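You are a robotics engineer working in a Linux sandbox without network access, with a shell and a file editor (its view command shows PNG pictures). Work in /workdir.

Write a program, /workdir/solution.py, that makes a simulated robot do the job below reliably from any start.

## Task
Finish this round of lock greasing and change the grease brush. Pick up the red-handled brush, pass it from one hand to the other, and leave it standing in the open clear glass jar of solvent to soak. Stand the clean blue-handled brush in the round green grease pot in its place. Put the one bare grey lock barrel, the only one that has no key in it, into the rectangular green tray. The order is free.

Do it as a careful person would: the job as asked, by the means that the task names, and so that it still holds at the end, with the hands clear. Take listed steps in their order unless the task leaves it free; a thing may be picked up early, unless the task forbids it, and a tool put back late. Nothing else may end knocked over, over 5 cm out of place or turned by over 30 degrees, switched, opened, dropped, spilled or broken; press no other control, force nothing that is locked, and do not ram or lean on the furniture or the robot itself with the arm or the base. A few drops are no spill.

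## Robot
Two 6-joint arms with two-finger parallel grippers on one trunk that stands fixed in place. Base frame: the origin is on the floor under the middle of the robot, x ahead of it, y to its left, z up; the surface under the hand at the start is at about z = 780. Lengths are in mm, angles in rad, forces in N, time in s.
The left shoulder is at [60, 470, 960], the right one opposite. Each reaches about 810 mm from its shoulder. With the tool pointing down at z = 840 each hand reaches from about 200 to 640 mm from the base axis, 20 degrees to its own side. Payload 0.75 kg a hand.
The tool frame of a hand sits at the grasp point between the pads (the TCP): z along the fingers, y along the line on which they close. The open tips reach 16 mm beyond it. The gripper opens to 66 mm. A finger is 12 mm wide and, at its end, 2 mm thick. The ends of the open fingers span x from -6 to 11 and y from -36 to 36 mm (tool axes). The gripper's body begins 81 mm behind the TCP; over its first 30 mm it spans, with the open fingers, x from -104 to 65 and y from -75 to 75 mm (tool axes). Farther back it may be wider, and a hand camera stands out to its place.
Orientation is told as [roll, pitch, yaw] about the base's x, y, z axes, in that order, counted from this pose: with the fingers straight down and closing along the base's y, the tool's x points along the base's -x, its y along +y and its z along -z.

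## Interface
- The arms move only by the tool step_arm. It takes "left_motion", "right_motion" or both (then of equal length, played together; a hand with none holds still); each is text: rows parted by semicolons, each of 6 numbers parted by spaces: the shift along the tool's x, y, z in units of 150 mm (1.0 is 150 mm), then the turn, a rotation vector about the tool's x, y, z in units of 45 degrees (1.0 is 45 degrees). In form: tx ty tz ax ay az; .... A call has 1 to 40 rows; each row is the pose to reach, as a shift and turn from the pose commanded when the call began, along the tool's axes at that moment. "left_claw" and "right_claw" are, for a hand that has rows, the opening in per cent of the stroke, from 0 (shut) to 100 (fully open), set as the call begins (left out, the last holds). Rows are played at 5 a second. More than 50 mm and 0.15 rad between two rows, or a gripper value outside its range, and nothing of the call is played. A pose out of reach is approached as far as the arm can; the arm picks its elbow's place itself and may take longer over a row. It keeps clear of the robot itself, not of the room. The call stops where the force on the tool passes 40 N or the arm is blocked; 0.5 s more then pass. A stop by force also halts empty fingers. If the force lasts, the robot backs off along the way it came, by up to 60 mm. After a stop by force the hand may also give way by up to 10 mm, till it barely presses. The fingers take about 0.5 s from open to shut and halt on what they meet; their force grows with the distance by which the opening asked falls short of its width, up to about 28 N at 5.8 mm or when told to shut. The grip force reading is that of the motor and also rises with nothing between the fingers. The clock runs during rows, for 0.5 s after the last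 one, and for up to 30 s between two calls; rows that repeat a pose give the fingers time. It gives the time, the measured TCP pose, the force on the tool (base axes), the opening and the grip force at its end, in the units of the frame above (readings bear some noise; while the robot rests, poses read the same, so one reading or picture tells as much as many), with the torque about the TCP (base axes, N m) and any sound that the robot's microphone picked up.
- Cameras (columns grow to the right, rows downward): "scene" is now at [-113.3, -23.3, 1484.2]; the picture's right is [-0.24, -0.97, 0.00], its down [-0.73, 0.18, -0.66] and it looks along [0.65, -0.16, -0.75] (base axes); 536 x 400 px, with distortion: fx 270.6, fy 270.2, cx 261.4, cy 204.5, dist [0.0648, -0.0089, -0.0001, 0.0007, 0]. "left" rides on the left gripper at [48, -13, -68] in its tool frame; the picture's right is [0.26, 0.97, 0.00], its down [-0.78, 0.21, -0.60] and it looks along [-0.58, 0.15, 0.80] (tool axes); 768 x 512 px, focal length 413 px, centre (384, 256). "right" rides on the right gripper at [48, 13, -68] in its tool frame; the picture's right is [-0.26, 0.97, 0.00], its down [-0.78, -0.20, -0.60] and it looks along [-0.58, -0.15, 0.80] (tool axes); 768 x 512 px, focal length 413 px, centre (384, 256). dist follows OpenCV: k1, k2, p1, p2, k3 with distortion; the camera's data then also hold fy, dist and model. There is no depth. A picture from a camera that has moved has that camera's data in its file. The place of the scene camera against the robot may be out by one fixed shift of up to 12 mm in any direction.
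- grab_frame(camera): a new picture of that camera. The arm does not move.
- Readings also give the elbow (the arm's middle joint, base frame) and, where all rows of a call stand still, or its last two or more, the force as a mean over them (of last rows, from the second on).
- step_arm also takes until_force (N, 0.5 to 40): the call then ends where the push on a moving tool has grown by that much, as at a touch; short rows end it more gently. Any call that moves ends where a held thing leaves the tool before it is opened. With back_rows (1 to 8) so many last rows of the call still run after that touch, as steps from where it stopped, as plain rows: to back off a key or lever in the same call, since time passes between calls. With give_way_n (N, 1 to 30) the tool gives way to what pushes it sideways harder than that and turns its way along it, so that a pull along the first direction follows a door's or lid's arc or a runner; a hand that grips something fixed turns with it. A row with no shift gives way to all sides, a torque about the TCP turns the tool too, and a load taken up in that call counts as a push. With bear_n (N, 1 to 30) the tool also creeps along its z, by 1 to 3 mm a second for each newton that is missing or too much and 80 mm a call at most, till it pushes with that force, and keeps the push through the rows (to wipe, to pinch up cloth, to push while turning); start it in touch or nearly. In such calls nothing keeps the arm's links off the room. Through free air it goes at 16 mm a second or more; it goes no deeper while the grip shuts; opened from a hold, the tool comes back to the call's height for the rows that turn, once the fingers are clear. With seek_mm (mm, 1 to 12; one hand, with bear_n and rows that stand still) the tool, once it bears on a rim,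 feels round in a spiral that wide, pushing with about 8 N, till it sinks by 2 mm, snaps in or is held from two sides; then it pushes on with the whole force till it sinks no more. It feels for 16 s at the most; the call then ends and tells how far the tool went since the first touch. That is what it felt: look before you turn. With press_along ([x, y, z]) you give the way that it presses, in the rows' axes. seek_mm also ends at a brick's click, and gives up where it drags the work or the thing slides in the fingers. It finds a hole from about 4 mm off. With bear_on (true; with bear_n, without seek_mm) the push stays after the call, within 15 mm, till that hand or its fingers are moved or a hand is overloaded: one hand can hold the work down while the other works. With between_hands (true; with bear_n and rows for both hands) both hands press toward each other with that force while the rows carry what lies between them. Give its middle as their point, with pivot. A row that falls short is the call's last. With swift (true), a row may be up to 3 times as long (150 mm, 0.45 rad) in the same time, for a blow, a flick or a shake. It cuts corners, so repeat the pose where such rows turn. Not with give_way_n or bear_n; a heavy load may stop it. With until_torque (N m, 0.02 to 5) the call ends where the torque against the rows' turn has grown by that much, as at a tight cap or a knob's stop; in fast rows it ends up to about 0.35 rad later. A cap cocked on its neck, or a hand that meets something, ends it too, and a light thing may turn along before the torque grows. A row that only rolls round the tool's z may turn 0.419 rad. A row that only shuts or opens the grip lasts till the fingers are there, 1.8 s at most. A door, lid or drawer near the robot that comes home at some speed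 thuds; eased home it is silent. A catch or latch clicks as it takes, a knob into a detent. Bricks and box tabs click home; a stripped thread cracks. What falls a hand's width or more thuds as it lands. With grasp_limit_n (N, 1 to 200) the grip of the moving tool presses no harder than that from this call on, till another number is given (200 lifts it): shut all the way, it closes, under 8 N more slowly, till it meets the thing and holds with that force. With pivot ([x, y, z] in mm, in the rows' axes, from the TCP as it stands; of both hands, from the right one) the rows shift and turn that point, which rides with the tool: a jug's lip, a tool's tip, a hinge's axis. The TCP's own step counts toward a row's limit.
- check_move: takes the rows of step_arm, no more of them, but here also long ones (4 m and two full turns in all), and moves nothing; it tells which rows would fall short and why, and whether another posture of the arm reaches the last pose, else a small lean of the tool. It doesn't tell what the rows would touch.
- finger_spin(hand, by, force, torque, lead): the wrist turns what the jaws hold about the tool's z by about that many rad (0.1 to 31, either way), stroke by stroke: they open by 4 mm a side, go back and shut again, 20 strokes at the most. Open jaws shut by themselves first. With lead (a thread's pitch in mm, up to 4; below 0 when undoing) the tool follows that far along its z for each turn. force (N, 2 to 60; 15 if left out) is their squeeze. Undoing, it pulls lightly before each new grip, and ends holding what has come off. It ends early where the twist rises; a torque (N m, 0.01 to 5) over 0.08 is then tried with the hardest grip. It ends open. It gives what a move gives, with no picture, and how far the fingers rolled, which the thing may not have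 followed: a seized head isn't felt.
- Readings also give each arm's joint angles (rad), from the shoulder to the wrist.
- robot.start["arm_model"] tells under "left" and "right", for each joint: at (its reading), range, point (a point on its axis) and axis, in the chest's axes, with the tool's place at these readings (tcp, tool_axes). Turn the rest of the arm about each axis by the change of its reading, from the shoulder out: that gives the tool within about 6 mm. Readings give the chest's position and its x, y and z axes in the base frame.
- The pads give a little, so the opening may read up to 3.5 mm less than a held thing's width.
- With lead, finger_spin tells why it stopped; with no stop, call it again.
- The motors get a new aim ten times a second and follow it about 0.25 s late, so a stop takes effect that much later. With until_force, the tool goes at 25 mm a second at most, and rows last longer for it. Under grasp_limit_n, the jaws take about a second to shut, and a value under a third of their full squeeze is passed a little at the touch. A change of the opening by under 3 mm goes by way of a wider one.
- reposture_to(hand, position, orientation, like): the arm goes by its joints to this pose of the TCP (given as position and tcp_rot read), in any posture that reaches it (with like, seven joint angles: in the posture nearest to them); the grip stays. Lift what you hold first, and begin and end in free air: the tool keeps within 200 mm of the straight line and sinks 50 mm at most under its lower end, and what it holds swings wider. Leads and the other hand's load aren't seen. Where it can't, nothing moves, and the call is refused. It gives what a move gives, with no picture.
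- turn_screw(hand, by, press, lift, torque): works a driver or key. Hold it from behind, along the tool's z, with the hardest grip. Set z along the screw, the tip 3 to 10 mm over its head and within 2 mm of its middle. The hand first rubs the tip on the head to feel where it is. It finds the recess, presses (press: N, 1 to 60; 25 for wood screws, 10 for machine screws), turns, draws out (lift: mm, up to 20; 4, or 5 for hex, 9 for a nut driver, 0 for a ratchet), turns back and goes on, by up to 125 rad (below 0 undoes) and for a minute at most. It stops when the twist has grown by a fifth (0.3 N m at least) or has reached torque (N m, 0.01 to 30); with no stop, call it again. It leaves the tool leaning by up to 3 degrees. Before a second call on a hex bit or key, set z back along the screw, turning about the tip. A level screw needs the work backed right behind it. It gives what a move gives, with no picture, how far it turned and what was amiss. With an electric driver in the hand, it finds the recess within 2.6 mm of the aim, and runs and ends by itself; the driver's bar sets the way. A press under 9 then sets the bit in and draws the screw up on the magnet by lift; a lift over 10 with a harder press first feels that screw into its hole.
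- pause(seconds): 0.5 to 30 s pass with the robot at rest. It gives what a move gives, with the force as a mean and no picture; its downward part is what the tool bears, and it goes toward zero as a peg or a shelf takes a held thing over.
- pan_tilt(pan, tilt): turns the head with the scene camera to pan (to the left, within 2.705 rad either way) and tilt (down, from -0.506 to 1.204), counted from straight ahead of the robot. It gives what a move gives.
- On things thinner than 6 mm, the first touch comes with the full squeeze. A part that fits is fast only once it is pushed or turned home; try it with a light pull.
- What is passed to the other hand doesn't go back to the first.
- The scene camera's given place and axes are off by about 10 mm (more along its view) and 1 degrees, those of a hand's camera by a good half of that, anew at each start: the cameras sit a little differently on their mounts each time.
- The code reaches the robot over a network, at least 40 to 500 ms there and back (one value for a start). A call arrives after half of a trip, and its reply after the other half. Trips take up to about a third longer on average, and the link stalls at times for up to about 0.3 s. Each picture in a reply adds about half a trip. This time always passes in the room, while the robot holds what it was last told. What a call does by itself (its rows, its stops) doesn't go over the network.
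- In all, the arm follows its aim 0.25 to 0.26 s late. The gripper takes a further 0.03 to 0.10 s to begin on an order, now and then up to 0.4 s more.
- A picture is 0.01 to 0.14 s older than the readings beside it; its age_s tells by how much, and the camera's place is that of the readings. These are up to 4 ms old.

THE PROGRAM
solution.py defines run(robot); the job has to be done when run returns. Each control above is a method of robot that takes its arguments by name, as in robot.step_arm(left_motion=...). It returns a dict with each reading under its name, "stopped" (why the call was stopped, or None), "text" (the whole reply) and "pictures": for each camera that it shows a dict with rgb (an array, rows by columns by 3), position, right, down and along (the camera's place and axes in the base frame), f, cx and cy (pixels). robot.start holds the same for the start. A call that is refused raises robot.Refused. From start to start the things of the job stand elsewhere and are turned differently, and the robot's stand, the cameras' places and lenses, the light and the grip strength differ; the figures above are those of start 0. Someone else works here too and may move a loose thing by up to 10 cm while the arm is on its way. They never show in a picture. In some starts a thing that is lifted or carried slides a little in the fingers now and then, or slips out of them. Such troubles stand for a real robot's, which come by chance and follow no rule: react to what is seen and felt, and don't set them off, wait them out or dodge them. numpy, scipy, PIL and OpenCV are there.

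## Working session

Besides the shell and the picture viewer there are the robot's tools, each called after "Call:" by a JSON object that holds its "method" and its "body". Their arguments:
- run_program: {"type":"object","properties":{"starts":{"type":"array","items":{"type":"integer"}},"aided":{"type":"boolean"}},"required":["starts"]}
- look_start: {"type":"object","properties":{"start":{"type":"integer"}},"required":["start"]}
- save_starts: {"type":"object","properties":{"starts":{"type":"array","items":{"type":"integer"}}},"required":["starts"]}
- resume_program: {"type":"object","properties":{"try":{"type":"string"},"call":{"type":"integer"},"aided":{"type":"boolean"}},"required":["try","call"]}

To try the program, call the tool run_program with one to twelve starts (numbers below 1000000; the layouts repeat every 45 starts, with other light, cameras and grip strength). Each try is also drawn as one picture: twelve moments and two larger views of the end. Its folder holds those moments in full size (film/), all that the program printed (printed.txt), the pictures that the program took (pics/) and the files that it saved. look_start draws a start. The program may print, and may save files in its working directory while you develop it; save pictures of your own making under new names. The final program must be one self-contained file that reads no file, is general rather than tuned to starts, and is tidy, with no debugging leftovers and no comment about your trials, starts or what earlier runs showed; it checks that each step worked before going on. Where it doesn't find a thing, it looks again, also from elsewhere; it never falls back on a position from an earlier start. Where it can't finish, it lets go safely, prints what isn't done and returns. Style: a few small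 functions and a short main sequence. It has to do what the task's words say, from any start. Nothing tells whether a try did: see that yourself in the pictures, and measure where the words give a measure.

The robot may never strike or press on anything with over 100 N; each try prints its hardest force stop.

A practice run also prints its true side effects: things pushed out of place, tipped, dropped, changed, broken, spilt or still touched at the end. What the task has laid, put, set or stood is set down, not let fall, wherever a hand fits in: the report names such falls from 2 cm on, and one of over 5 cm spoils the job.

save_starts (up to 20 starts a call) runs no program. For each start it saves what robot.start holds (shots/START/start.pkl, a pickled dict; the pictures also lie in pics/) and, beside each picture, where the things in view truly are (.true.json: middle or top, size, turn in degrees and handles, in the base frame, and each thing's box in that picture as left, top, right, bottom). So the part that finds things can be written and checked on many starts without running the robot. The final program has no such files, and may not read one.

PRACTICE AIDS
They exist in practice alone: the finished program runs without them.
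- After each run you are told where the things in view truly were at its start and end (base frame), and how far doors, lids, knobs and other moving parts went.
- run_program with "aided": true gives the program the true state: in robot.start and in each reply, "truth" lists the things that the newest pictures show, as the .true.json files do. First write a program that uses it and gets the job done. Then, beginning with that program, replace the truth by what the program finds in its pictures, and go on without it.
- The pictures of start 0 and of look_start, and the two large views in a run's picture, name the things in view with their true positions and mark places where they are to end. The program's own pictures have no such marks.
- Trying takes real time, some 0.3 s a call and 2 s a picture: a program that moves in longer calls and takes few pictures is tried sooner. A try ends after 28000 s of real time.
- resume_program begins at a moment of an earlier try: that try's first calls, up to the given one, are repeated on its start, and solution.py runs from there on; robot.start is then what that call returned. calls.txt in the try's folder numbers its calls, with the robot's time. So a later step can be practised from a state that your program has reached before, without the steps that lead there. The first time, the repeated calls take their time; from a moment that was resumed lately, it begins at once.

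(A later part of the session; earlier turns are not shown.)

```bash
cd /workdir/dev; ls; wc -l src/*; cat build.sh; cat src/a_head.py src/b_vision.py
```

```text
build.sh
cal.py
e1.py
e2.py
e3.py
e4.py
e5.py
ed.py
explib.py
fit1.py
h1.py
h2.py
kin.py
layouts.py
lg.py
mont.py
p1.py
rl.py
s.py
s.sh
sh.py
sol.py
src
t1.py
t2.py
t3.py
t4.py
t5.py
t6.py
tr.py
v1.py
v2.py
v3.py
wrap.py
x1.py
  148 src/a_head.py
  279 src/b_vision.py
  160 src/c_arm.py
  103 src/d_plan.py
  332 src/e_job.py
 1022 total
#!/bin/sh
cd /workdir/dev; cat src/*.py > sol.py
if [ "$1" = final ]; then cp sol.py ../solution.py; else cat sol.py wrap.py $1 > ../solution.py; fi
python3 -c "import ast;ast.parse(open('/workdir/solution.py').read())"; wc -l sol.py
"""Change the grease brush and put the bare lock barrel into the green tray.

Lengths are in mm and poses are 4 x 4 matrices in the base frame. The hand cameras
survey the bench, which also calibrates the soft arms. Each thing is looked at again
just before it is touched, and each result is checked in new pictures.
"""
import itertools
from collections import Counter
from contextlib import suppress

import cv2
import numpy as np
from numpy.linalg import inv, norm
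from scipy.optimize import least_squares
from scipy.spatial.transform import Rotation

BENCH = 780.0
AHEAD, LEFT, UP = np.eye(3)

# The things. A brush's pose lies at its bristle tip, with x pointing out of the bristles.
BRUSH_LENGTH, HANDLE_LENGTH = 261, 213
BRUSHES = ("red brush", "blue brush")
THINGS = BRUSHES + ("jar", "pot", "tray", "barrel")
HEIGHT = {"jar": 82, "pot": 66, "tray": 35}
RADIUS = {"jar": 40, "pot": 43}
LEAN = {"jar": 31, "pot": 45}  # degrees at which a brush in it all but rests on the rim
TRAY_HALF = np.array([70, 50])

# The arms.
UPPER_ARM, ELBOW_BEND, FOREARM, HAND = 305.85, 0.196, 300.0, 199.7
JOINT_LOW = np.array([-1.0, -1.7, 0.52, -2.9, 0.3, -2.95])
JOINT_HIGH = np.array([2.0, 1.2, 2.9, 2.9, 2.12, 2.95])
# Likely errors: joint offsets, shoulder shift, camera shift and camera turn.
ERROR_SIZE = np.r_[np.radians([1, 0.5, 0.7, 3, 1.5, 2]), [2.5] * 3, [3] * 3, np.radians([0.4] * 3)]


class Trouble(Exception):
    """A step did not work out."""


class Stopped(Trouble):
    """A move ended early."""


# ---------------------------------------------------------------- geometry

def shift(offset):
    pose = np.eye(4)
    pose[:3, 3] = offset
    return pose


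def turn(axis, angle):
    """The pose that turns by `angle` rad about the axis "x", "y" or "z"."""
    i, j = {"x": (1, 2), "y": (2, 0), "z": (0, 1)}[axis]
    pose = np.eye(4)
    pose[i, i] = pose[j, j] = np.cos(angle)
    pose[j, i] = np.sin(angle)
    pose[i, j] = -pose[j, i]
    return pose


def pose_of(position, rotation):
    pose = shift(position)
    pose[:3, :3] = rotation.as_matrix()
    return pose


def unit(vector):
    return vector / norm(vector)


def frame(position, x, z):
    """The pose with this x axis whose z axis comes nearest to `z`."""
    pose, y = shift(position), unit(np.cross(z, x))
    pose[:3, :3] = np.c_[unit(x), y, np.cross(unit(x), y)]
    return pose


def apply(pose, points):
    return np.asarray(points) @ pose[:3, :3].T + pose[:3, 3]


def rotvec(pose):
    return Rotation.from_matrix(pose[:3, :3]).as_rotvec()


def distance(a, b):
    return norm(a[:3, 3] - b[:3, 3])


def camera_pose(picture):
    axes = np.c_[picture["right"], picture["down"], picture["along"]]
    return pose_of(picture["position"], Rotation.from_matrix(axes))


DOWN = turn("y", np.pi)


class Kinematics:
    """One arm's geometry, as its motors read it and as it truly is."""

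    def __init__(self, name, start):
        self.name, self.side = name, 1 if name == "right" else -1
        self.shoulder = np.array([60.0, -470.0 * self.side, 960.0])
        self.mount = inv(self.pose_in(start)) @ camera_pose(start["pictures"][name])
        self.error = np.zeros(len(ERROR_SIZE))

    def pose_in(self, reply):
        rotation = Rotation.from_euler("xyz", reply[self.name + "_tcp_rot"])
        return pose_of(reply[self.name + "_position"], rotation) @ DOWN

    def elbow(self, q):
        upper = shift(self.shoulder) @ turn("z", self.side * q[0]) @ turn("y", q[1] + ELBOW_BEND)
        return upper @ shift(UPPER_ARM * UP) @ turn("y", q[2] - ELBOW_BEND)

    def read_pose(self, q):
        wrist = turn("z", self.side * q[3]) @ turn("y", q[4]) @ turn("z", self.side * q[5])
        return self.elbow(q) @ shift(FOREARM * UP) @ wrist @ shift(HAND * UP)

    def read_joints(self, pose):
        x, y, z = wrist = apply(pose, -HAND * UP) - self.shoulder
        span = min(norm(wrist), UPPER_ARM + FOREARM - 0.01)
        heading, slope = np.arctan2(y, x), np.arctan2(np.hypot(x, y), z)
        upper = slope - np.arccos((UPPER_ARM**2 + span**2 - FOREARM**2) / (2 * UPPER_ARM * span))
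        fore = slope + np.arccos((FOREARM**2 + span**2 - UPPER_ARM**2) / (2 * FOREARM * span))
        m = turn("y", -fore) @ turn("z", -heading) @ pose
        return np.array([self.side * heading, upper - ELBOW_BEND, fore - upper + ELBOW_BEND,
                         self.side * np.arctan2(m[1, 2], m[0, 2]), np.arccos(np.clip(m[2, 2], -1, 1)),
                         self.side * np.arctan2(m[2, 1], -m[2, 0])])

    def true_pose(self, q):
        return shift(self.error[6:9]) @ self.read_pose(q + self.error[:6])

    def true_camera(self, q):
        twist = pose_of([0, 0, 0], Rotation.from_rotvec(self.error[12:]))
        return self.true_pose(q) @ shift(self.error[9:12]) @ self.mount @ twist

    def joints_for(self, pose):
        """The joint readings that truly put the tool at `pose`."""
        return self.read_joints(shift(-self.error[6:9]) @ pose) - self.error[:6]

    def slack(self, *poses):
        """How far the joints stay from their ends, in rad; not above 0 unless one posture reaches all the poses."""
        q = np.array([self.joints_for(pose) for pose in poses])
        return min(np.min(q - JOINT_LOW), np.min(JOINT_HIGH - q), 1.2 - np.ptp(q, axis=0).max())


# ---------------------------------------------------------------- seeing

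MAP_CORNER, MAP_SIZE = np.array([200, -600]), np.array([640, 1200])


def opened(mask, size):
    disc = cv2.getStructuringElement(cv2.MORPH_ELLIPSE, (size, size))
    return cv2.morphologyEx(mask.astype(np.uint8), cv2.MORPH_OPEN, disc)


def grown(mask, size):
    return cv2.dilate(mask.astype(np.uint8), np.ones((size, size))) > 0


def patches(mask, least_area):
    _, labels, stats, _ = cv2.connectedComponentsWithStats(mask.astype(np.uint8))
    return [labels == label for label in 1 + np.flatnonzero(stats[1:, cv2.CC_STAT_AREA] > least_area)]


def silhouettes(mask, content=False):
    """Fill the convex hull of each large patch in the mask; patches joined by `content` are one."""
    mask, filled = opened(mask, 3), np.zeros(mask.shape, np.uint8)
    for patch in patches(grown(mask | content, 11), 700):
        if np.sum(mask * patch) > 250:
            cv2.fillConvexPoly(filled, cv2.convexHull(cv2.findNonZero(mask * patch)), 1)
    return filled > 0


def colour_masks(rgb):
    """Sort the pixels by colour, with the bench as white. The black robot hides what is behind it."""
    image = cv2.GaussianBlur(rgb.astype(np.float32), (0, 0), 0.8)
    level = image.sum(axis=2)
    low, high = np.percentile(level[level > 0.7 * np.percentile(level, 98)], [30, 80])
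    image /= np.median(image[(low <= level) & (level <= high)], axis=0)
    hue, sat, val = cv2.split(cv2.cvtColor(image, cv2.COLOR_RGB2HSV))

    def tint(middle, spread, least_sat, least_val):
        return (abs((hue - middle + 180) % 360 - 180) < spread) & (sat > least_sat) & (val > least_val)

    red, blue, bristles = tint(354, 14, 0.4, 0.35), tint(225, 12, 0.4, 0.3), tint(40, 14, 0.2, 0.55)
    black = (val < 0.33) & (sat * val < 0.045)
    seen = np.ones(val.shape, bool)
    for patch in patches(opened(black, 5), 6000):
        seen &= ~grown(patch, 7) | red | blue
    steel = tint(212, 35, 0.07, 0.2) & ~grown(opened(blue & (sat > 0.5), 3), 7)
    steel = ~grown(~grown(opened(steel, 3), 5), 5)
    grease = tint(45, 25, 0.35, 0.05) & (val < 0.55)
    masks = {"red brush": red, "blue brush": blue, "bristles": bristles, "yellow": tint(52, 14, 0.27, 0.55),
             "pot": silhouettes(tint(90, 22, 0.25, 0.1), grease), "tray": silhouettes(tint(150, 18, 0.27, 0.1)),
             "steel": steel, "black": black, "metal": steel | black & (val < 0.25),
             "bench": (sat < 0.25) & (val > 0.5) & ~steel & ~bristles, "seen": seen}
    return {name: mask & seen for name, mask in masks.items()}


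class Shot:
    """A hand camera's picture and the place from which it was taken."""

    def __init__(self, arm, picture):
        self.arm, self.rgb, self.masks = arm, picture["rgb"], colour_masks(picture["rgb"])
        self.lens = np.array([[picture["f"], 0, picture["cx"]], [0, picture["f"], picture["cy"]], [0, 0, 1]])
        self.joints = arm.read_joints(camera_pose(picture) @ inv(arm.mount))
        self.camera = arm.true_camera(self.joints)

    def plan_view(self, image, z, step=1):
        """The image as a map of the level plane at height z, with `step` mm a pixel."""
        plane = np.array([[step, 0, MAP_CORNER[0]], [0, step, MAP_CORNER[1]], [0, 0, z], [0, 0, 1]])
        warp = self.lens @ inv(self.camera)[:3] @ plane
        columns, rows = MAP_SIZE // step
        in_front = warp[2, 0] * np.arange(columns) + warp[2, 1] * np.arange(rows)[:, None] + warp[2, 2] > 0
        flags = cv2.INTER_LINEAR | cv2.WARP_INVERSE_MAP
        return cv2.warpPerspective(image.astype(np.float32), warp, (columns, rows), flags=flags) * in_front

    def sample(self, name, points):
        """Whether each point shows in the mask of this name."""
        pixels = apply(inv(self.camera), points) @ self.lens.T
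        u, v = np.rint(pixels[:, :2] / np.maximum(pixels[:, 2:], 1)).astype(int).T
        rows, columns = self.masks[name].shape
        inside = (pixels[:, 2] > 1) & (0 <= u) & (u < columns) & (0 <= v) & (v < rows)
        return inside & self.masks[name][v * inside, u * inside]


def specks(shot):
    """The small stains on the bench: their places, and a pattern of each one's surroundings."""
    def blur(image, sigma):
        return cv2.GaussianBlur(image, (0, 0), sigma)

    grey = np.log(shot.rgb.astype(np.float32) @ np.float32([0.2, 0.3, 0.5]) + 8)
    smooth, box = blur(grey, 1), np.ones((13, 13))
    ground = cv2.morphologyEx(smooth, cv2.MORPH_CLOSE, np.ones((9, 9)))
    top = cv2.dilate(ground, box)
    plain = (top - cv2.erode(smooth, box) < 0.3) & (top - cv2.erode(ground, box) < 0.07)
    plain = shot.plan_view(plain & (smooth > np.percentile(smooth, 90) - 0.45), BENCH)
    flat = shot.plan_view(grey, BENCH) * plain
    wide, fine = (blur(flat, sigma) / (blur(plain, sigma) + 1e-6) for sigma in (3.5, 1))
    dark = (wide - fine) * (plain > 0.99)
    peaks = (dark == cv2.dilate(dark, np.ones((9, 9)))) & (dark > 0.005) & ~grown(plain < 0.99, 5)
    spots = np.argwhere(peaks)[np.argsort(-dark[peaks])[:200], ::-1]
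    soft = np.pad(np.tanh(blur(dark, 1.5) / 0.004), 24)
    patterns = np.reshape([soft[y:y + 49:2, x:x + 49:2] for x, y in spots], (-1, 25, 25))
    patterns[:, 10:15, 10:15] = 0
    patterns = patterns.reshape(-1, 625)
    places = np.c_[spots + MAP_CORNER, np.full(len(spots), BENCH)]
    return places, patterns / (norm(patterns, axis=1, keepdims=True) + 1e-9)


def shared_specks(shots):
    """For each speck that two shots show: the two shots' numbers and their rays to it."""
    found = [specks(shot) for shot in shots]
    for i, j in itertools.combinations([k for k in range(len(shots)) if len(found[k][0])], 2):
        likeness = found[i][1] @ found[j][1].T * (norm(found[i][0][:, None] - found[j][0], axis=2) < 90)
        for a in np.argsort(-likeness.max(axis=1))[:25]:
            b = likeness[a].argmax()
            if likeness[a, b] > 0.42 and likeness[:, b].argmax() == a:
                yield (i, j), [apply(inv(shots[k].camera), found[k][0][n]) for k, n in ((i, a), (j, b))]


def calibrate(arms, shots):
    """Fit the arms' errors so that all shots agree on the bench's specks; tell how many do."""
    matches = list(shared_specks(shots))
    if not matches:
        return 0
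    pairs, rays = map(np.array, zip(*matches))

    def gaps(errors):
        for arm, error in zip(arms, errors.reshape(2, -1)):
            arm.error = error * ERROR_SIZE
        for shot in shots:
            shot.camera = shot.arm.true_camera(shot.joints)
        cameras = np.array([shot.camera for shot in shots])[pairs]
        along = np.einsum("nkij,nkj->nki", cameras[..., :3, :3], rays)
        hits = cameras[..., :2, 3] + along[..., :2] * (BENCH - cameras[..., 2:3, 3]) / along[..., 2:]
        return hits[:, 0] - hits[:, 1]

    errors = np.concatenate([arm.error / ERROR_SIZE for arm in arms])
    for tolerance in (10, 10, 10, 2, 2, 2):
        weights = 0.4 / np.hypot(tolerance, norm(gaps(errors), axis=1, keepdims=True))
        errors = least_squares(lambda e: np.r_[(gaps(e) * weights).ravel(), e], errors, max_nfev=2).x
    return np.sum(norm(gaps(errors), axis=1) < 2)


def share(shots, name, z, step):
    """Maps of the plane at height z: the share of each spot's views that show the mask, and how sure that is."""
    hits, views = (sum(shot.plan_view(shot.masks[key], z, step) for shot in shots) for key in (name, "seen"))
    return hits / (views + 1e-6), views / (views + 0.02 * len(shots))


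def agreement(votes, sure, area):
    """At each spot, the mean vote over the area around it, as far as that is seen; low if it is not."""
    agreed, seen = (cv2.filter2D(image, -1, area / area.sum(), borderType=cv2.BORDER_CONSTANT)
                    for image in (votes * sure, sure))
    return (agreed + 0.4 * np.maximum(0.6 - seen, 0)) / np.maximum(0.1 + 0.9 * seen, 0.64)


def template(name, x, y):
    """How a thing looks from above, in its own axes: (mask, whether it shows, at what height, where)."""
    radius = np.hypot(x, y)
    if name == "jar":
        off_band = abs(radius - 32)
        return [("yellow", True, 67, off_band < 1.2), ("yellow", False, 67, abs(off_band - 9) < 2)]
    if name == "pot":
        return [("pot", True, 0, radius < 40), ("pot", True, HEIGHT[name], radius < RADIUS[name])]
    if name == "tray":
        margin = np.minimum(TRAY_HALF[0] - abs(x), TRAY_HALF[1] - abs(y))
        return [("tray", True, 0, margin > 9), ("tray", True, HEIGHT[name], margin > 0)]
    gap = np.maximum(abs(x) - 16.5, abs(y) - 6.5)
    keyless = [("metal", False, 6, (abs(x - end) < 11) & (abs(y) < 7)) for end in (-32, 32)]
    return [("steel", True, 6, gap < 0), ("metal", False, 6, abs(gap - 5) < 3)] + keyless


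def find_shape(shots, name, near=None):
    """The best match for the jar, pot, tray or barrel, anywhere or `near` a pose: (score up to 1, pose)."""
    step = 1 if name in RADIUS else 2
    y, x = np.mgrid[-45:46, -45:46] * step
    span = [[0, 0], MAP_SIZE] if near is None else near[:2, 3] - MAP_CORNER + [[-180], [180]]
    low, high = np.clip(span, 0, MAP_SIZE).astype(int) // step
    maps = [np.array(share(shots, mask, BENCH + height, step))[:, low[1]:high[1], low[0]:high[0]]
            for mask, _, height, _ in template(name, x, y)]
    matches = []
    for yaw in [0] if name in RADIUS else np.radians(np.arange(0, 180, 5)):
        layers = template(name, x * np.cos(yaw) + y * np.sin(yaw), y * np.cos(yaw) - x * np.sin(yaw))
        scores = np.prod([agreement(votes if shows else 1 - votes, sure, area)
                          for (votes, sure), (_, shows, _, area) in zip(maps, layers)], axis=0)
        _, score, _, spot = cv2.minMaxLoc(scores)
        place = [*(MAP_CORNER + step * (low + spot)), BENCH + (6 if name == "barrel" else 0)]
        matches.append((score, shift(place) @ turn("z", yaw)))
    return max(matches, key=lambda match: match[0])


def map_points(mask, z, step):
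    spots = np.argwhere(mask)[:, ::-1] * step + MAP_CORNER
    return np.c_[spots, np.full(len(spots), z)]


def find_free_spots(shots):
    """Places with bare bench all around."""
    return map_points(~grown(share(shots, "bench", BENCH, 4)[0] < 0.5, 19)[::6, ::6], BENCH, 24)


def find_clutter(shots):
    """Points that fill whatever stands on the bench: columns past which no shot sees the bench."""
    bench = opened(share(shots, "bench", BENCH, 12)[0] > 0.8, 9)
    solid, points = cv2.fillConvexPoly(bench, cv2.convexHull(cv2.findNonZero(bench)), 1) > 0, []
    for z in BENCH + np.arange(0, 200, 18):
        clear, sure = share(shots, "bench", z, 12)
        solid &= (clear < 0.1) & (sure > 0.7)
        points.append(map_points(opened(solid, 3), z, 12))
    return np.vstack(points[1:])


def streaks(shot, name):
    """The longest thin streaks of a colour, each as a pose at the camera: x aims at it, y is square to it."""
    mask = shot.masks[name] & ~grown(opened(shot.masks[name], 31), 5)
    for _ in range(2):
        lines = cv2.HoughLines(mask.astype(np.uint8), 2, np.pi / 360, 80)
        if lines is None:
            return
        (offset, angle), pixels = lines[0, 0], np.argwhere(mask)[:, ::-1]
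        pixels = pixels[abs(pixels @ [np.cos(angle), np.sin(angle)] - offset) < 16]
        mask[pixels[:, 1], pixels[:, 0]] = False
        du, dv, u, v = cv2.fitLine(pixels.astype(np.float32), cv2.DIST_HUBER, 6, 0.01, 0.001).ravel()
        to_ray = shot.camera[:3, :3] @ inv(shot.lens)
        yield frame(shot.camera[:3, 3], to_ray @ [u, v, 1], to_ray @ [du, dv, 0])


def brush_on_line(shots, name, line, drag=0):
    """Slide a brush along the x axis of `line` to where it fits the shots, less `drag` a mm: (score up to 1, pose)."""
    along, from_butt = np.arange(-330, 331), np.arange(-20, BRUSH_LENGTH)

    def shows(mask, aside=0):
        return np.array([shot.sample(mask, apply(line, np.outer(along, AHEAD)) + aside * across)
                         for shot, across in zip(shots, acrosses)])

    acrosses = [unit(np.cross(line[:3, 0], line[:3, 3] - shot.camera[:3, 3])) for shot in shots]
    seen, coloured = shows("seen"), shows(name)
    thin, missing = coloured & ~shows(name, 9) & ~shows(name, -9), seen & ~coloured & ~shows("black")
    on_handle = (0 <= from_butt) & (from_butt < HANDLE_LENGTH)
    clues = [(1.0 * thin - missing, on_handle * (1.4 - 0.8 * from_butt / HANDLE_LENGTH)), (thin, -2 * ~on_handle),
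             (shows("bristles") - shows("bench") / 2, 2 * (from_butt > BRUSH_LENGTH - 22))]
    views = np.maximum(seen.sum(axis=0) + 0.02 * len(shots), 1)
    tips = along[len(from_butt) - 1:]
    scores = sum(np.correlate(votes.sum(axis=0) / views, weights) for votes, weights in clues) / BRUSH_LENGTH
    scores -= drag * abs(tips)
    return scores.max(), line @ shift(tips[scores.argmax()] * AHEAD)


def find_brush(shots, name, near=None):
    """The best match for a brush, anywhere or pointing roughly as the pose `near` does: (score up to 1, pose).

    Its line is where the planes through two streaks meet, or one of them and the bench.
    """
    sheets = [sheet for shot in shots for sheet in streaks(shot, name)]
    matches = [(0, None)]
    for sheet, other in itertools.combinations(sheets + [frame((BENCH + 4) * UP, AHEAD, LEFT)], 2):
        (eye, ray), normal = sheet[:3, [3, 0]].T, other[:3, 1]
        axis = np.cross(sheet[:3, 1], normal)
        depth = (other[:3, 3] - eye) @ normal / (ray @ normal) if abs(ray @ normal) > 0.2 else 0
        for way in (unit(axis), -unit(axis)) if 60 < depth < 900 else ():
            if way[2] < 0.3 if near is None else way @ near[:3, 0] > 0.5:
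                matches.append(brush_on_line(shots, name, frame(eye + depth * ray, way, ray)))
    return max(matches, key=lambda match: match[0])


def find(shots, name, near=None):
    return (find_brush if name in BRUSHES else find_shape)(shots, name, near)


def find_held_brush(shots, name, pose, pinch):
    """The pose of a brush that may have slid and swung from `pose` between fingertips at the point `pinch`."""
    to_tip = shift((pose[:3, 3] - pinch) @ pose[:3, 0] * AHEAD)
    poses, weights = [], []
    for offset, swing in itertools.product(range(-10, 11, 2), np.radians(range(-60, 61))):
        line = pose @ inv(to_tip) @ shift(offset * UP) @ turn("y", swing) @ to_tip
        score, found = brush_on_line(shots, name, line, drag=0.003)
        poses.append(found)
        weights.append(np.exp(60 * score - abs(offset) / 4 - 10 * abs(swing)))
    mean = np.average(poses, axis=0, weights=weights)
    return frame(*mean[:3, [3, 0, 2]].T)
```

```bash
cd /workdir/dev; cat src/c_arm.py src/d_plan.py
```

```text
# ---------------------------------------------------------------- moving

OPEN, EMPTY = 66, 0.7
SHOULDER_SAG = 6e-5  # rad by which a rising shoulder trails its aim, for each mm of reach
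PINCH = np.array([2.5, 0, 10])  # where a thing sits between the fingertips, in the tool's axes
HAND_BOXES = np.array([[[-28, -76, -115], [32, 76, -72]], [[30, -26, -115], [65, 26, -58]],
                       [[-104, -26, -150], [0, 26, -83]], [[-37, -37, -235], [37, 37, -115]]])
FOREARM_BOX = np.array([[[-40, -40, 0], [40, 40, FOREARM]]])
BRUSH_BOXES = np.array([[[-BRUSH_LENGTH, -4, -4], [-135, 4, 4]], [[-135, -4, -4], [0, 4, 4]]])
BARREL_BOX = np.array([[[-16, -5, -5], [16, 5, 5]]])


def finger_boxes(opening):
    """The tapering fingers and the gap between them, as a stack of slices."""
    slices = [(z, 0.33 * (21 - z)) for z in range(16, -72, -11)]
    return np.array([[[-3 - taper, -opening / 2 - 2 - taper, z - 11], [8.5 + taper, opening / 2 + 2 + taper, z]]
                     for z, taper in slices])


def box_points(pose, boxes, per_edge):
    grid = np.array(list(itertools.product(np.linspace(0, 1, per_edge), repeat=3)))[:, None]
    return apply(pose, (boxes[:, 0] + grid * (boxes[:, 1] - boxes[:, 0])).reshape(-1, 3))


def box_gap(pose, boxes, cloud):
    """The distance from the boxes to the nearest point of the cloud, up to 40."""
    local = apply(inv(pose), cloud)
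    local = local[np.all((local > boxes.min(axis=(0, 1)) - 40) & (local < boxes.max(axis=(0, 1)) + 40), axis=1), None]
    return norm(np.maximum(np.maximum(boxes[:, 0] - local, local - boxes[:, 1]), 0), axis=2).min(initial=40)


def raised(pose, height):
    return shift(height * UP) @ pose


def backed(pose, way):
    return pose @ shift(-way * UP)


def between(start, end, spacing):
    """Poses along the straight way to `end`, at most `spacing` mm and 0.12 rad apart."""
    change = inv(start) @ end
    count = 1 + int(max(distance(start, end) / spacing, norm(rotvec(change)) / 0.12))
    return [start @ pose_of(part * change[:3, 3], Rotation.from_rotvec(part * rotvec(change)))
            for part in np.arange(1, count + 1) / count]


class Arm(Kinematics):
    """One arm with its gripper and camera. Its methods take true poses."""

    def __init__(self, robot, name):
        super().__init__(name, robot.start)
        self.robot = robot
        self.home = self.joints_for(shift([250, -400 * self.side, 1100]) @ DOWN)
        self.load, self.hold = None, None  # the thing in the fingers, and its pose in the tool's axes
        self.command = self.pose_in(robot.start)
        self.note(robot.start)

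    def note(self, reply):
        self.reading, self.width = self.pose_in(reply), reply[self.name + "_width"]
        self.joints = self.read_joints(self.reading)

    @property
    def pose(self):
        return self.true_pose(self.joints)

    def parts(self, q, opening, working=False):
        """The arm's solid parts as (pose, boxes). At work, the part of a brush that goes into a vessel is left out."""
        tool = self.true_pose(q)
        parts = [(self.elbow(q), FOREARM_BOX), (tool, HAND_BOXES), (tool, finger_boxes(opening))]
        if self.load:
            parts.append((tool @ self.hold, BRUSH_BOXES[:1 if working else 2] if self.load in BRUSHES else BARREL_BOX))
        return parts

    def clearance(self, q, cloud, opening=None, working=False):
        """The room left to the bench and the cloud. At work, the fingers and the load may touch the bench."""
        parts = self.parts(q, opening or (self.width if self.load else OPEN), working)
        heights = [box_points(pose, boxes, 2)[:, 2].min() - BENCH for pose, boxes in parts[:2 if working else 4]]
        return min(heights + [box_gap(pose, boxes, cloud) for pose, boxes in parts])

    def look(self):
        return Shot(self, self.robot.grab_frame(camera=self.name)["pictures"][self.name])

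    def play(self, commands, opening=None):
        """Send the poses as one call, and check that the arm got through them with its load."""
        rows = [np.r_[row[:3, 3] / 150, rotvec(row) / np.radians(45)] for row in inv(self.command) @ commands]
        order = {self.name + "_motion": ";".join(" ".join(f"{value:.6f}" for value in row) for row in rows)}
        if opening is not None:
            order[self.name + "_claw"] = 100 * min(opening / OPEN, 1)
        reply = self.robot.step_arm(**order)
        self.note(reply)
        stopped = reply["stopped"] or "as far as the arm can" in reply["text"]
        self.command = self.reading if stopped else commands[-1]
        if self.load and self.width < EMPTY:
            lost, self.load = self.load, None
            raise Trouble(f"the {lost} slipped out of the {self.name} hand")
        if stopped:
            raise Stopped(f"the {self.name} arm was stopped")

    def follow(self, path):
        stops = [self.command] + [self.read_pose(q) for q in path + path[-1:]]
        commands = [pose for start, end in zip(stops, stops[1:]) for pose in between(start, end, 45)]
        for first in range(0, len(commands), 24):
            self.play(commands[first:first + 24], None if self.load else OPEN)

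    def glide(self, pose, opening=None):
        self.play(between(self.command, self.read_pose(self.joints_for(pose)), 20), opening)

    def creep(self, pose):
        """Go slowly to the pose, in steps that each aim past their goal by as much as the soft joints trail.

        The shoulder sticks the most, so each step first takes up its play in the way that it is to turn.
        """
        for step in between(self.pose, pose, 14):
            aim, change = self.read_joints(self.command), self.joints_for(step) - self.joints
            sag = norm((backed(step, 150)[:3, 3] - self.shoulder)[:2]) * SHOULDER_SAG
            aim[1] = min(aim[1], self.joints[1] - sag) if change[1] < 0 else max(aim[1], self.joints[1] + 0.005)
            start = self.read_pose(aim)
            self.play(between(self.command, start, 40) + between(start, self.read_pose(aim + change), 6))

    def press_down(self, pose, depths):
        """Sink by these depths below the pose until something holds the hand up; then ease off."""
        with suppress(Stopped):
            for depth in depths:
                self.creep(raised(pose, -depth))
                shortfall = self.pose[2, 3] - pose[2, 3] + depth
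                if shortfall > 2 and depth > depths[0]:
                    self.play([raised(self.command, shortfall)])
                    break
        if self.pose[2, 3] - pose[2, 3] > 14:
            raise Trouble(f"something is in the {self.name} hand's way")

    def set_fingers(self, opening):
        """A stop by force halts the fingers too; they are then told once more."""
        try:
            self.play([self.command] * 3, opening)
        except Stopped:
            self.play([self.command] * 3, opening)

    def grip(self, name, pose):
        """Shut the fingers on the thing that lies at `pose`; open them again unless their width fits it."""
        opening, local = self.width, inv(self.pose) @ pose
        if name in BRUSHES:
            local, width = frame(local[:3, 3] * [1, 0, 1], local[:3, 0] * [1, 0, 1], UP), 6.5
        else:
            width = 33 if abs(local[1, 0]) > 0.7 else 13
        with suppress(Stopped):
            self.set_fingers(0)
        if not max(width - 6, EMPTY) < self.width < width + 3:
            self.release(opening)
            raise Trouble(f"the {self.name} hand missed the {name}")
        self.load, self.hold = name, local

    def release(self, opening):
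        self.set_fingers(self.width + 6)
        self.load = None
        if opening > self.width + 3:
            self.set_fingers(opening)


# ---------------------------------------------------------------- ways to do things
# Each of these yields options (cost, pose to come from, pose to work at, finger opening).

SURVEY = [((340, -220, 1060), 0, 0), ((360, -40, 1040), 0, 0), ((470, -70, 1010), -55, 50),
          ((470, -90, 1020), -90, 10), ((470, -220, 1020), 80, 0), ((490, -130, 1010), 150, 50)]


def turned(axis, degrees):
    return turn(axis, np.radians(degrees))


def survey_views(arm, view, aside):
    """A view (place, yaw, lean) of the right hand, mirrored for the left, or a higher one nearby."""
    place, yaw, lean = view
    for back, up in itertools.product(range(0, 121, 20), range(0, 121, 40)):
        position = (place + aside + [-back, -back, up]) * [1, arm.side, 1]
        pose = shift(position) @ turned("z", yaw * arm.side) @ turned("y", lean) @ DOWN
        yield (back + up) / 8, pose, pose, OPEN


def viewpoints(arm, target, best_way):
    """Poses that show the target between the open fingers, best seen along or against `best_way`."""
    for heading, lean, gap in itertools.product(range(-120, 121, 15), range(-20, 31, 10), range(270, 631, 60)):
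        aimed = turned("z", heading) @ turned("y", -lean) @ DOWN
        pose = shift(target) @ aimed @ shift(-apply(arm.mount, gap * UP))
        yield abs(gap - 390) / 10 - 60 * abs((pose @ arm.mount)[:3, 2] @ best_way), pose, pose, OPEN


def pinching(cost, pose, opening):
    """The option that brings the pinch point down to `pose`."""
    tool = pose @ shift(-PINCH)
    return cost, raised(tool, 30) @ shift([25, 0, -65]), tool, opening


def brush_grasps(brush, from_tip):
    level = frame(brush[:3, 3], brush[:3, 0], -UP)
    for slide, pitch, roll in itertools.product((0, -10, 10, -20), range(-30, 31, 6), (0, -6, 6)):
        pose = level @ shift(-(from_tip + slide) * AHEAD) @ turned("x", roll) @ turned("y", pitch)
        yield pinching(abs(slide) + abs(pitch) + 3 * abs(roll), pose, 32)


def barrel_grasps(barrel):
    """By its sides, or from end to end."""
    for spin, pitch, roll in itertools.product(range(0, 360, 90), range(-35, 36, 5), (0, -5, 5, -10, 10)):
        by_ends = spin % 180 > 0
        pose = barrel @ turned("z", spin) @ DOWN @ turned("x", roll) @ turned("y", pitch)
        yield pinching(10 * by_ends + abs(pitch) + (4 if by_ends else 2) * abs(roll), pose, 52 if by_ends else 36)


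def set_downs(arm, spots, lifts):
    """Bring the load down on one of the (cost, place) spots, or to a lift above it."""
    for (cost, spot), lift, lean, spin in itertools.product(spots, lifts, range(0, 51, 5), range(0, 360, 45)):
        x, y, _ = spot - arm.shoulder
        leaning = turn("z", np.arctan2(y, x)) @ turned("y", -lean) @ turned("z", spin)
        option = pinching(cost + lean + 3 * lift, shift(spot + (8 + lift) * UP) @ leaning @ DOWN, arm.width + 6)
        yield option[0] + 10 * abs((option[2] @ arm.hold)[2, 0]), *option[1:]


def tray_spots(tray):
    return [((abs(x) + abs(y)) / 4, apply(tray, [x, y, 3])) for x in range(-42, 43, 14) for y in range(-24, 25, 12)]


def takings(giver_pose, hold):
    """Take the brush from across the giving hand, nearer to the end of its handle."""
    level = frame(hold[:3, 3], hold[:3, 0], UP)
    from_tip = (hold[:3, 3] - PINCH) @ hold[:3, 0]
    for gap, angle in itertools.product((50, 60), range(120, 241, 15)):
        pose = giver_pose @ level @ shift(-(from_tip + gap) * AHEAD) @ turned("x", angle) @ shift([-PINCH[0], 0, -4])
        yield abs(from_tip + gap - 160) / 3 - abs(angle - 180) / 6, backed(pose, 100), pose, OPEN


def offerings(giver, taker):
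    """Hold the brush out level between the arms, where the other hand can take it."""
    for x, y, z, heading in itertools.product((400, 340), (-60, 0, -120), (930, 980, 1030), range(0, 360, 30)):
        axis = turned("z", heading)[:3, 0]
        across = np.cross(UP, axis) * np.sign(axis[0]) * giver.side
        pose = frame([x, y, z], axis, np.sqrt(3) * across - UP)
        if any(taker.slack(near, at) > 0.15 for _, near, at, _ in takings(pose, giver.hold)):
            yield (400 - x + abs(y + 60) + z - 930) / 10 + 20 * abs(axis[1]), pose, pose, OPEN


def standings(arm, vessel, place):
    """Bring the brush in by the middle of the mouth, leaning as it will rest: from one wall to the far rim."""
    other_hands_view = unit(place[:3, 3] - [350, 80 * arm.side, 1000])
    for heading, spin in itertools.product(range(-90, 61, 10), range(-90, 91, 15)):
        floor = raised(shift(place[:3, 3]), 5) @ turned("z", heading * arm.side)
        tool = turned("y", 90 + LEAN[vessel]) @ turned("x", spin) @ inv(arm.hold)
        near, at = (floor @ shift(tip) @ tool for tip in ((HEIGHT[vessel] + 45) * UP, (12 - RADIUS[vessel]) * AHEAD))
        yield abs(heading) / 8 + abs(spin) / 6 - 40 * abs(at[:3, 1] @ other_hands_view), near, at, OPEN


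def outline(name, pose):
    """Points on a thing, to keep clear of."""
    if name in BRUSHES:
        return apply(pose, np.outer(np.arange(-BRUSH_LENGTH, 1, 9), AHEAD))
    if name == "barrel":
        return box_points(pose, BARREL_BOX, 2)
    angles = np.linspace(0, 2 * np.pi, 64, endpoint=False)
    ring = np.c_[np.cos(angles), np.sin(angles)]
    ring = ring * RADIUS[name] if name in RADIUS else ring / abs(ring).max(axis=1, keepdims=True) * (TRAY_HALF - 3)
    return apply(pose, [[x, y, z] for x, y in ring for z in range(HEIGHT[name], 0, -20)])
```

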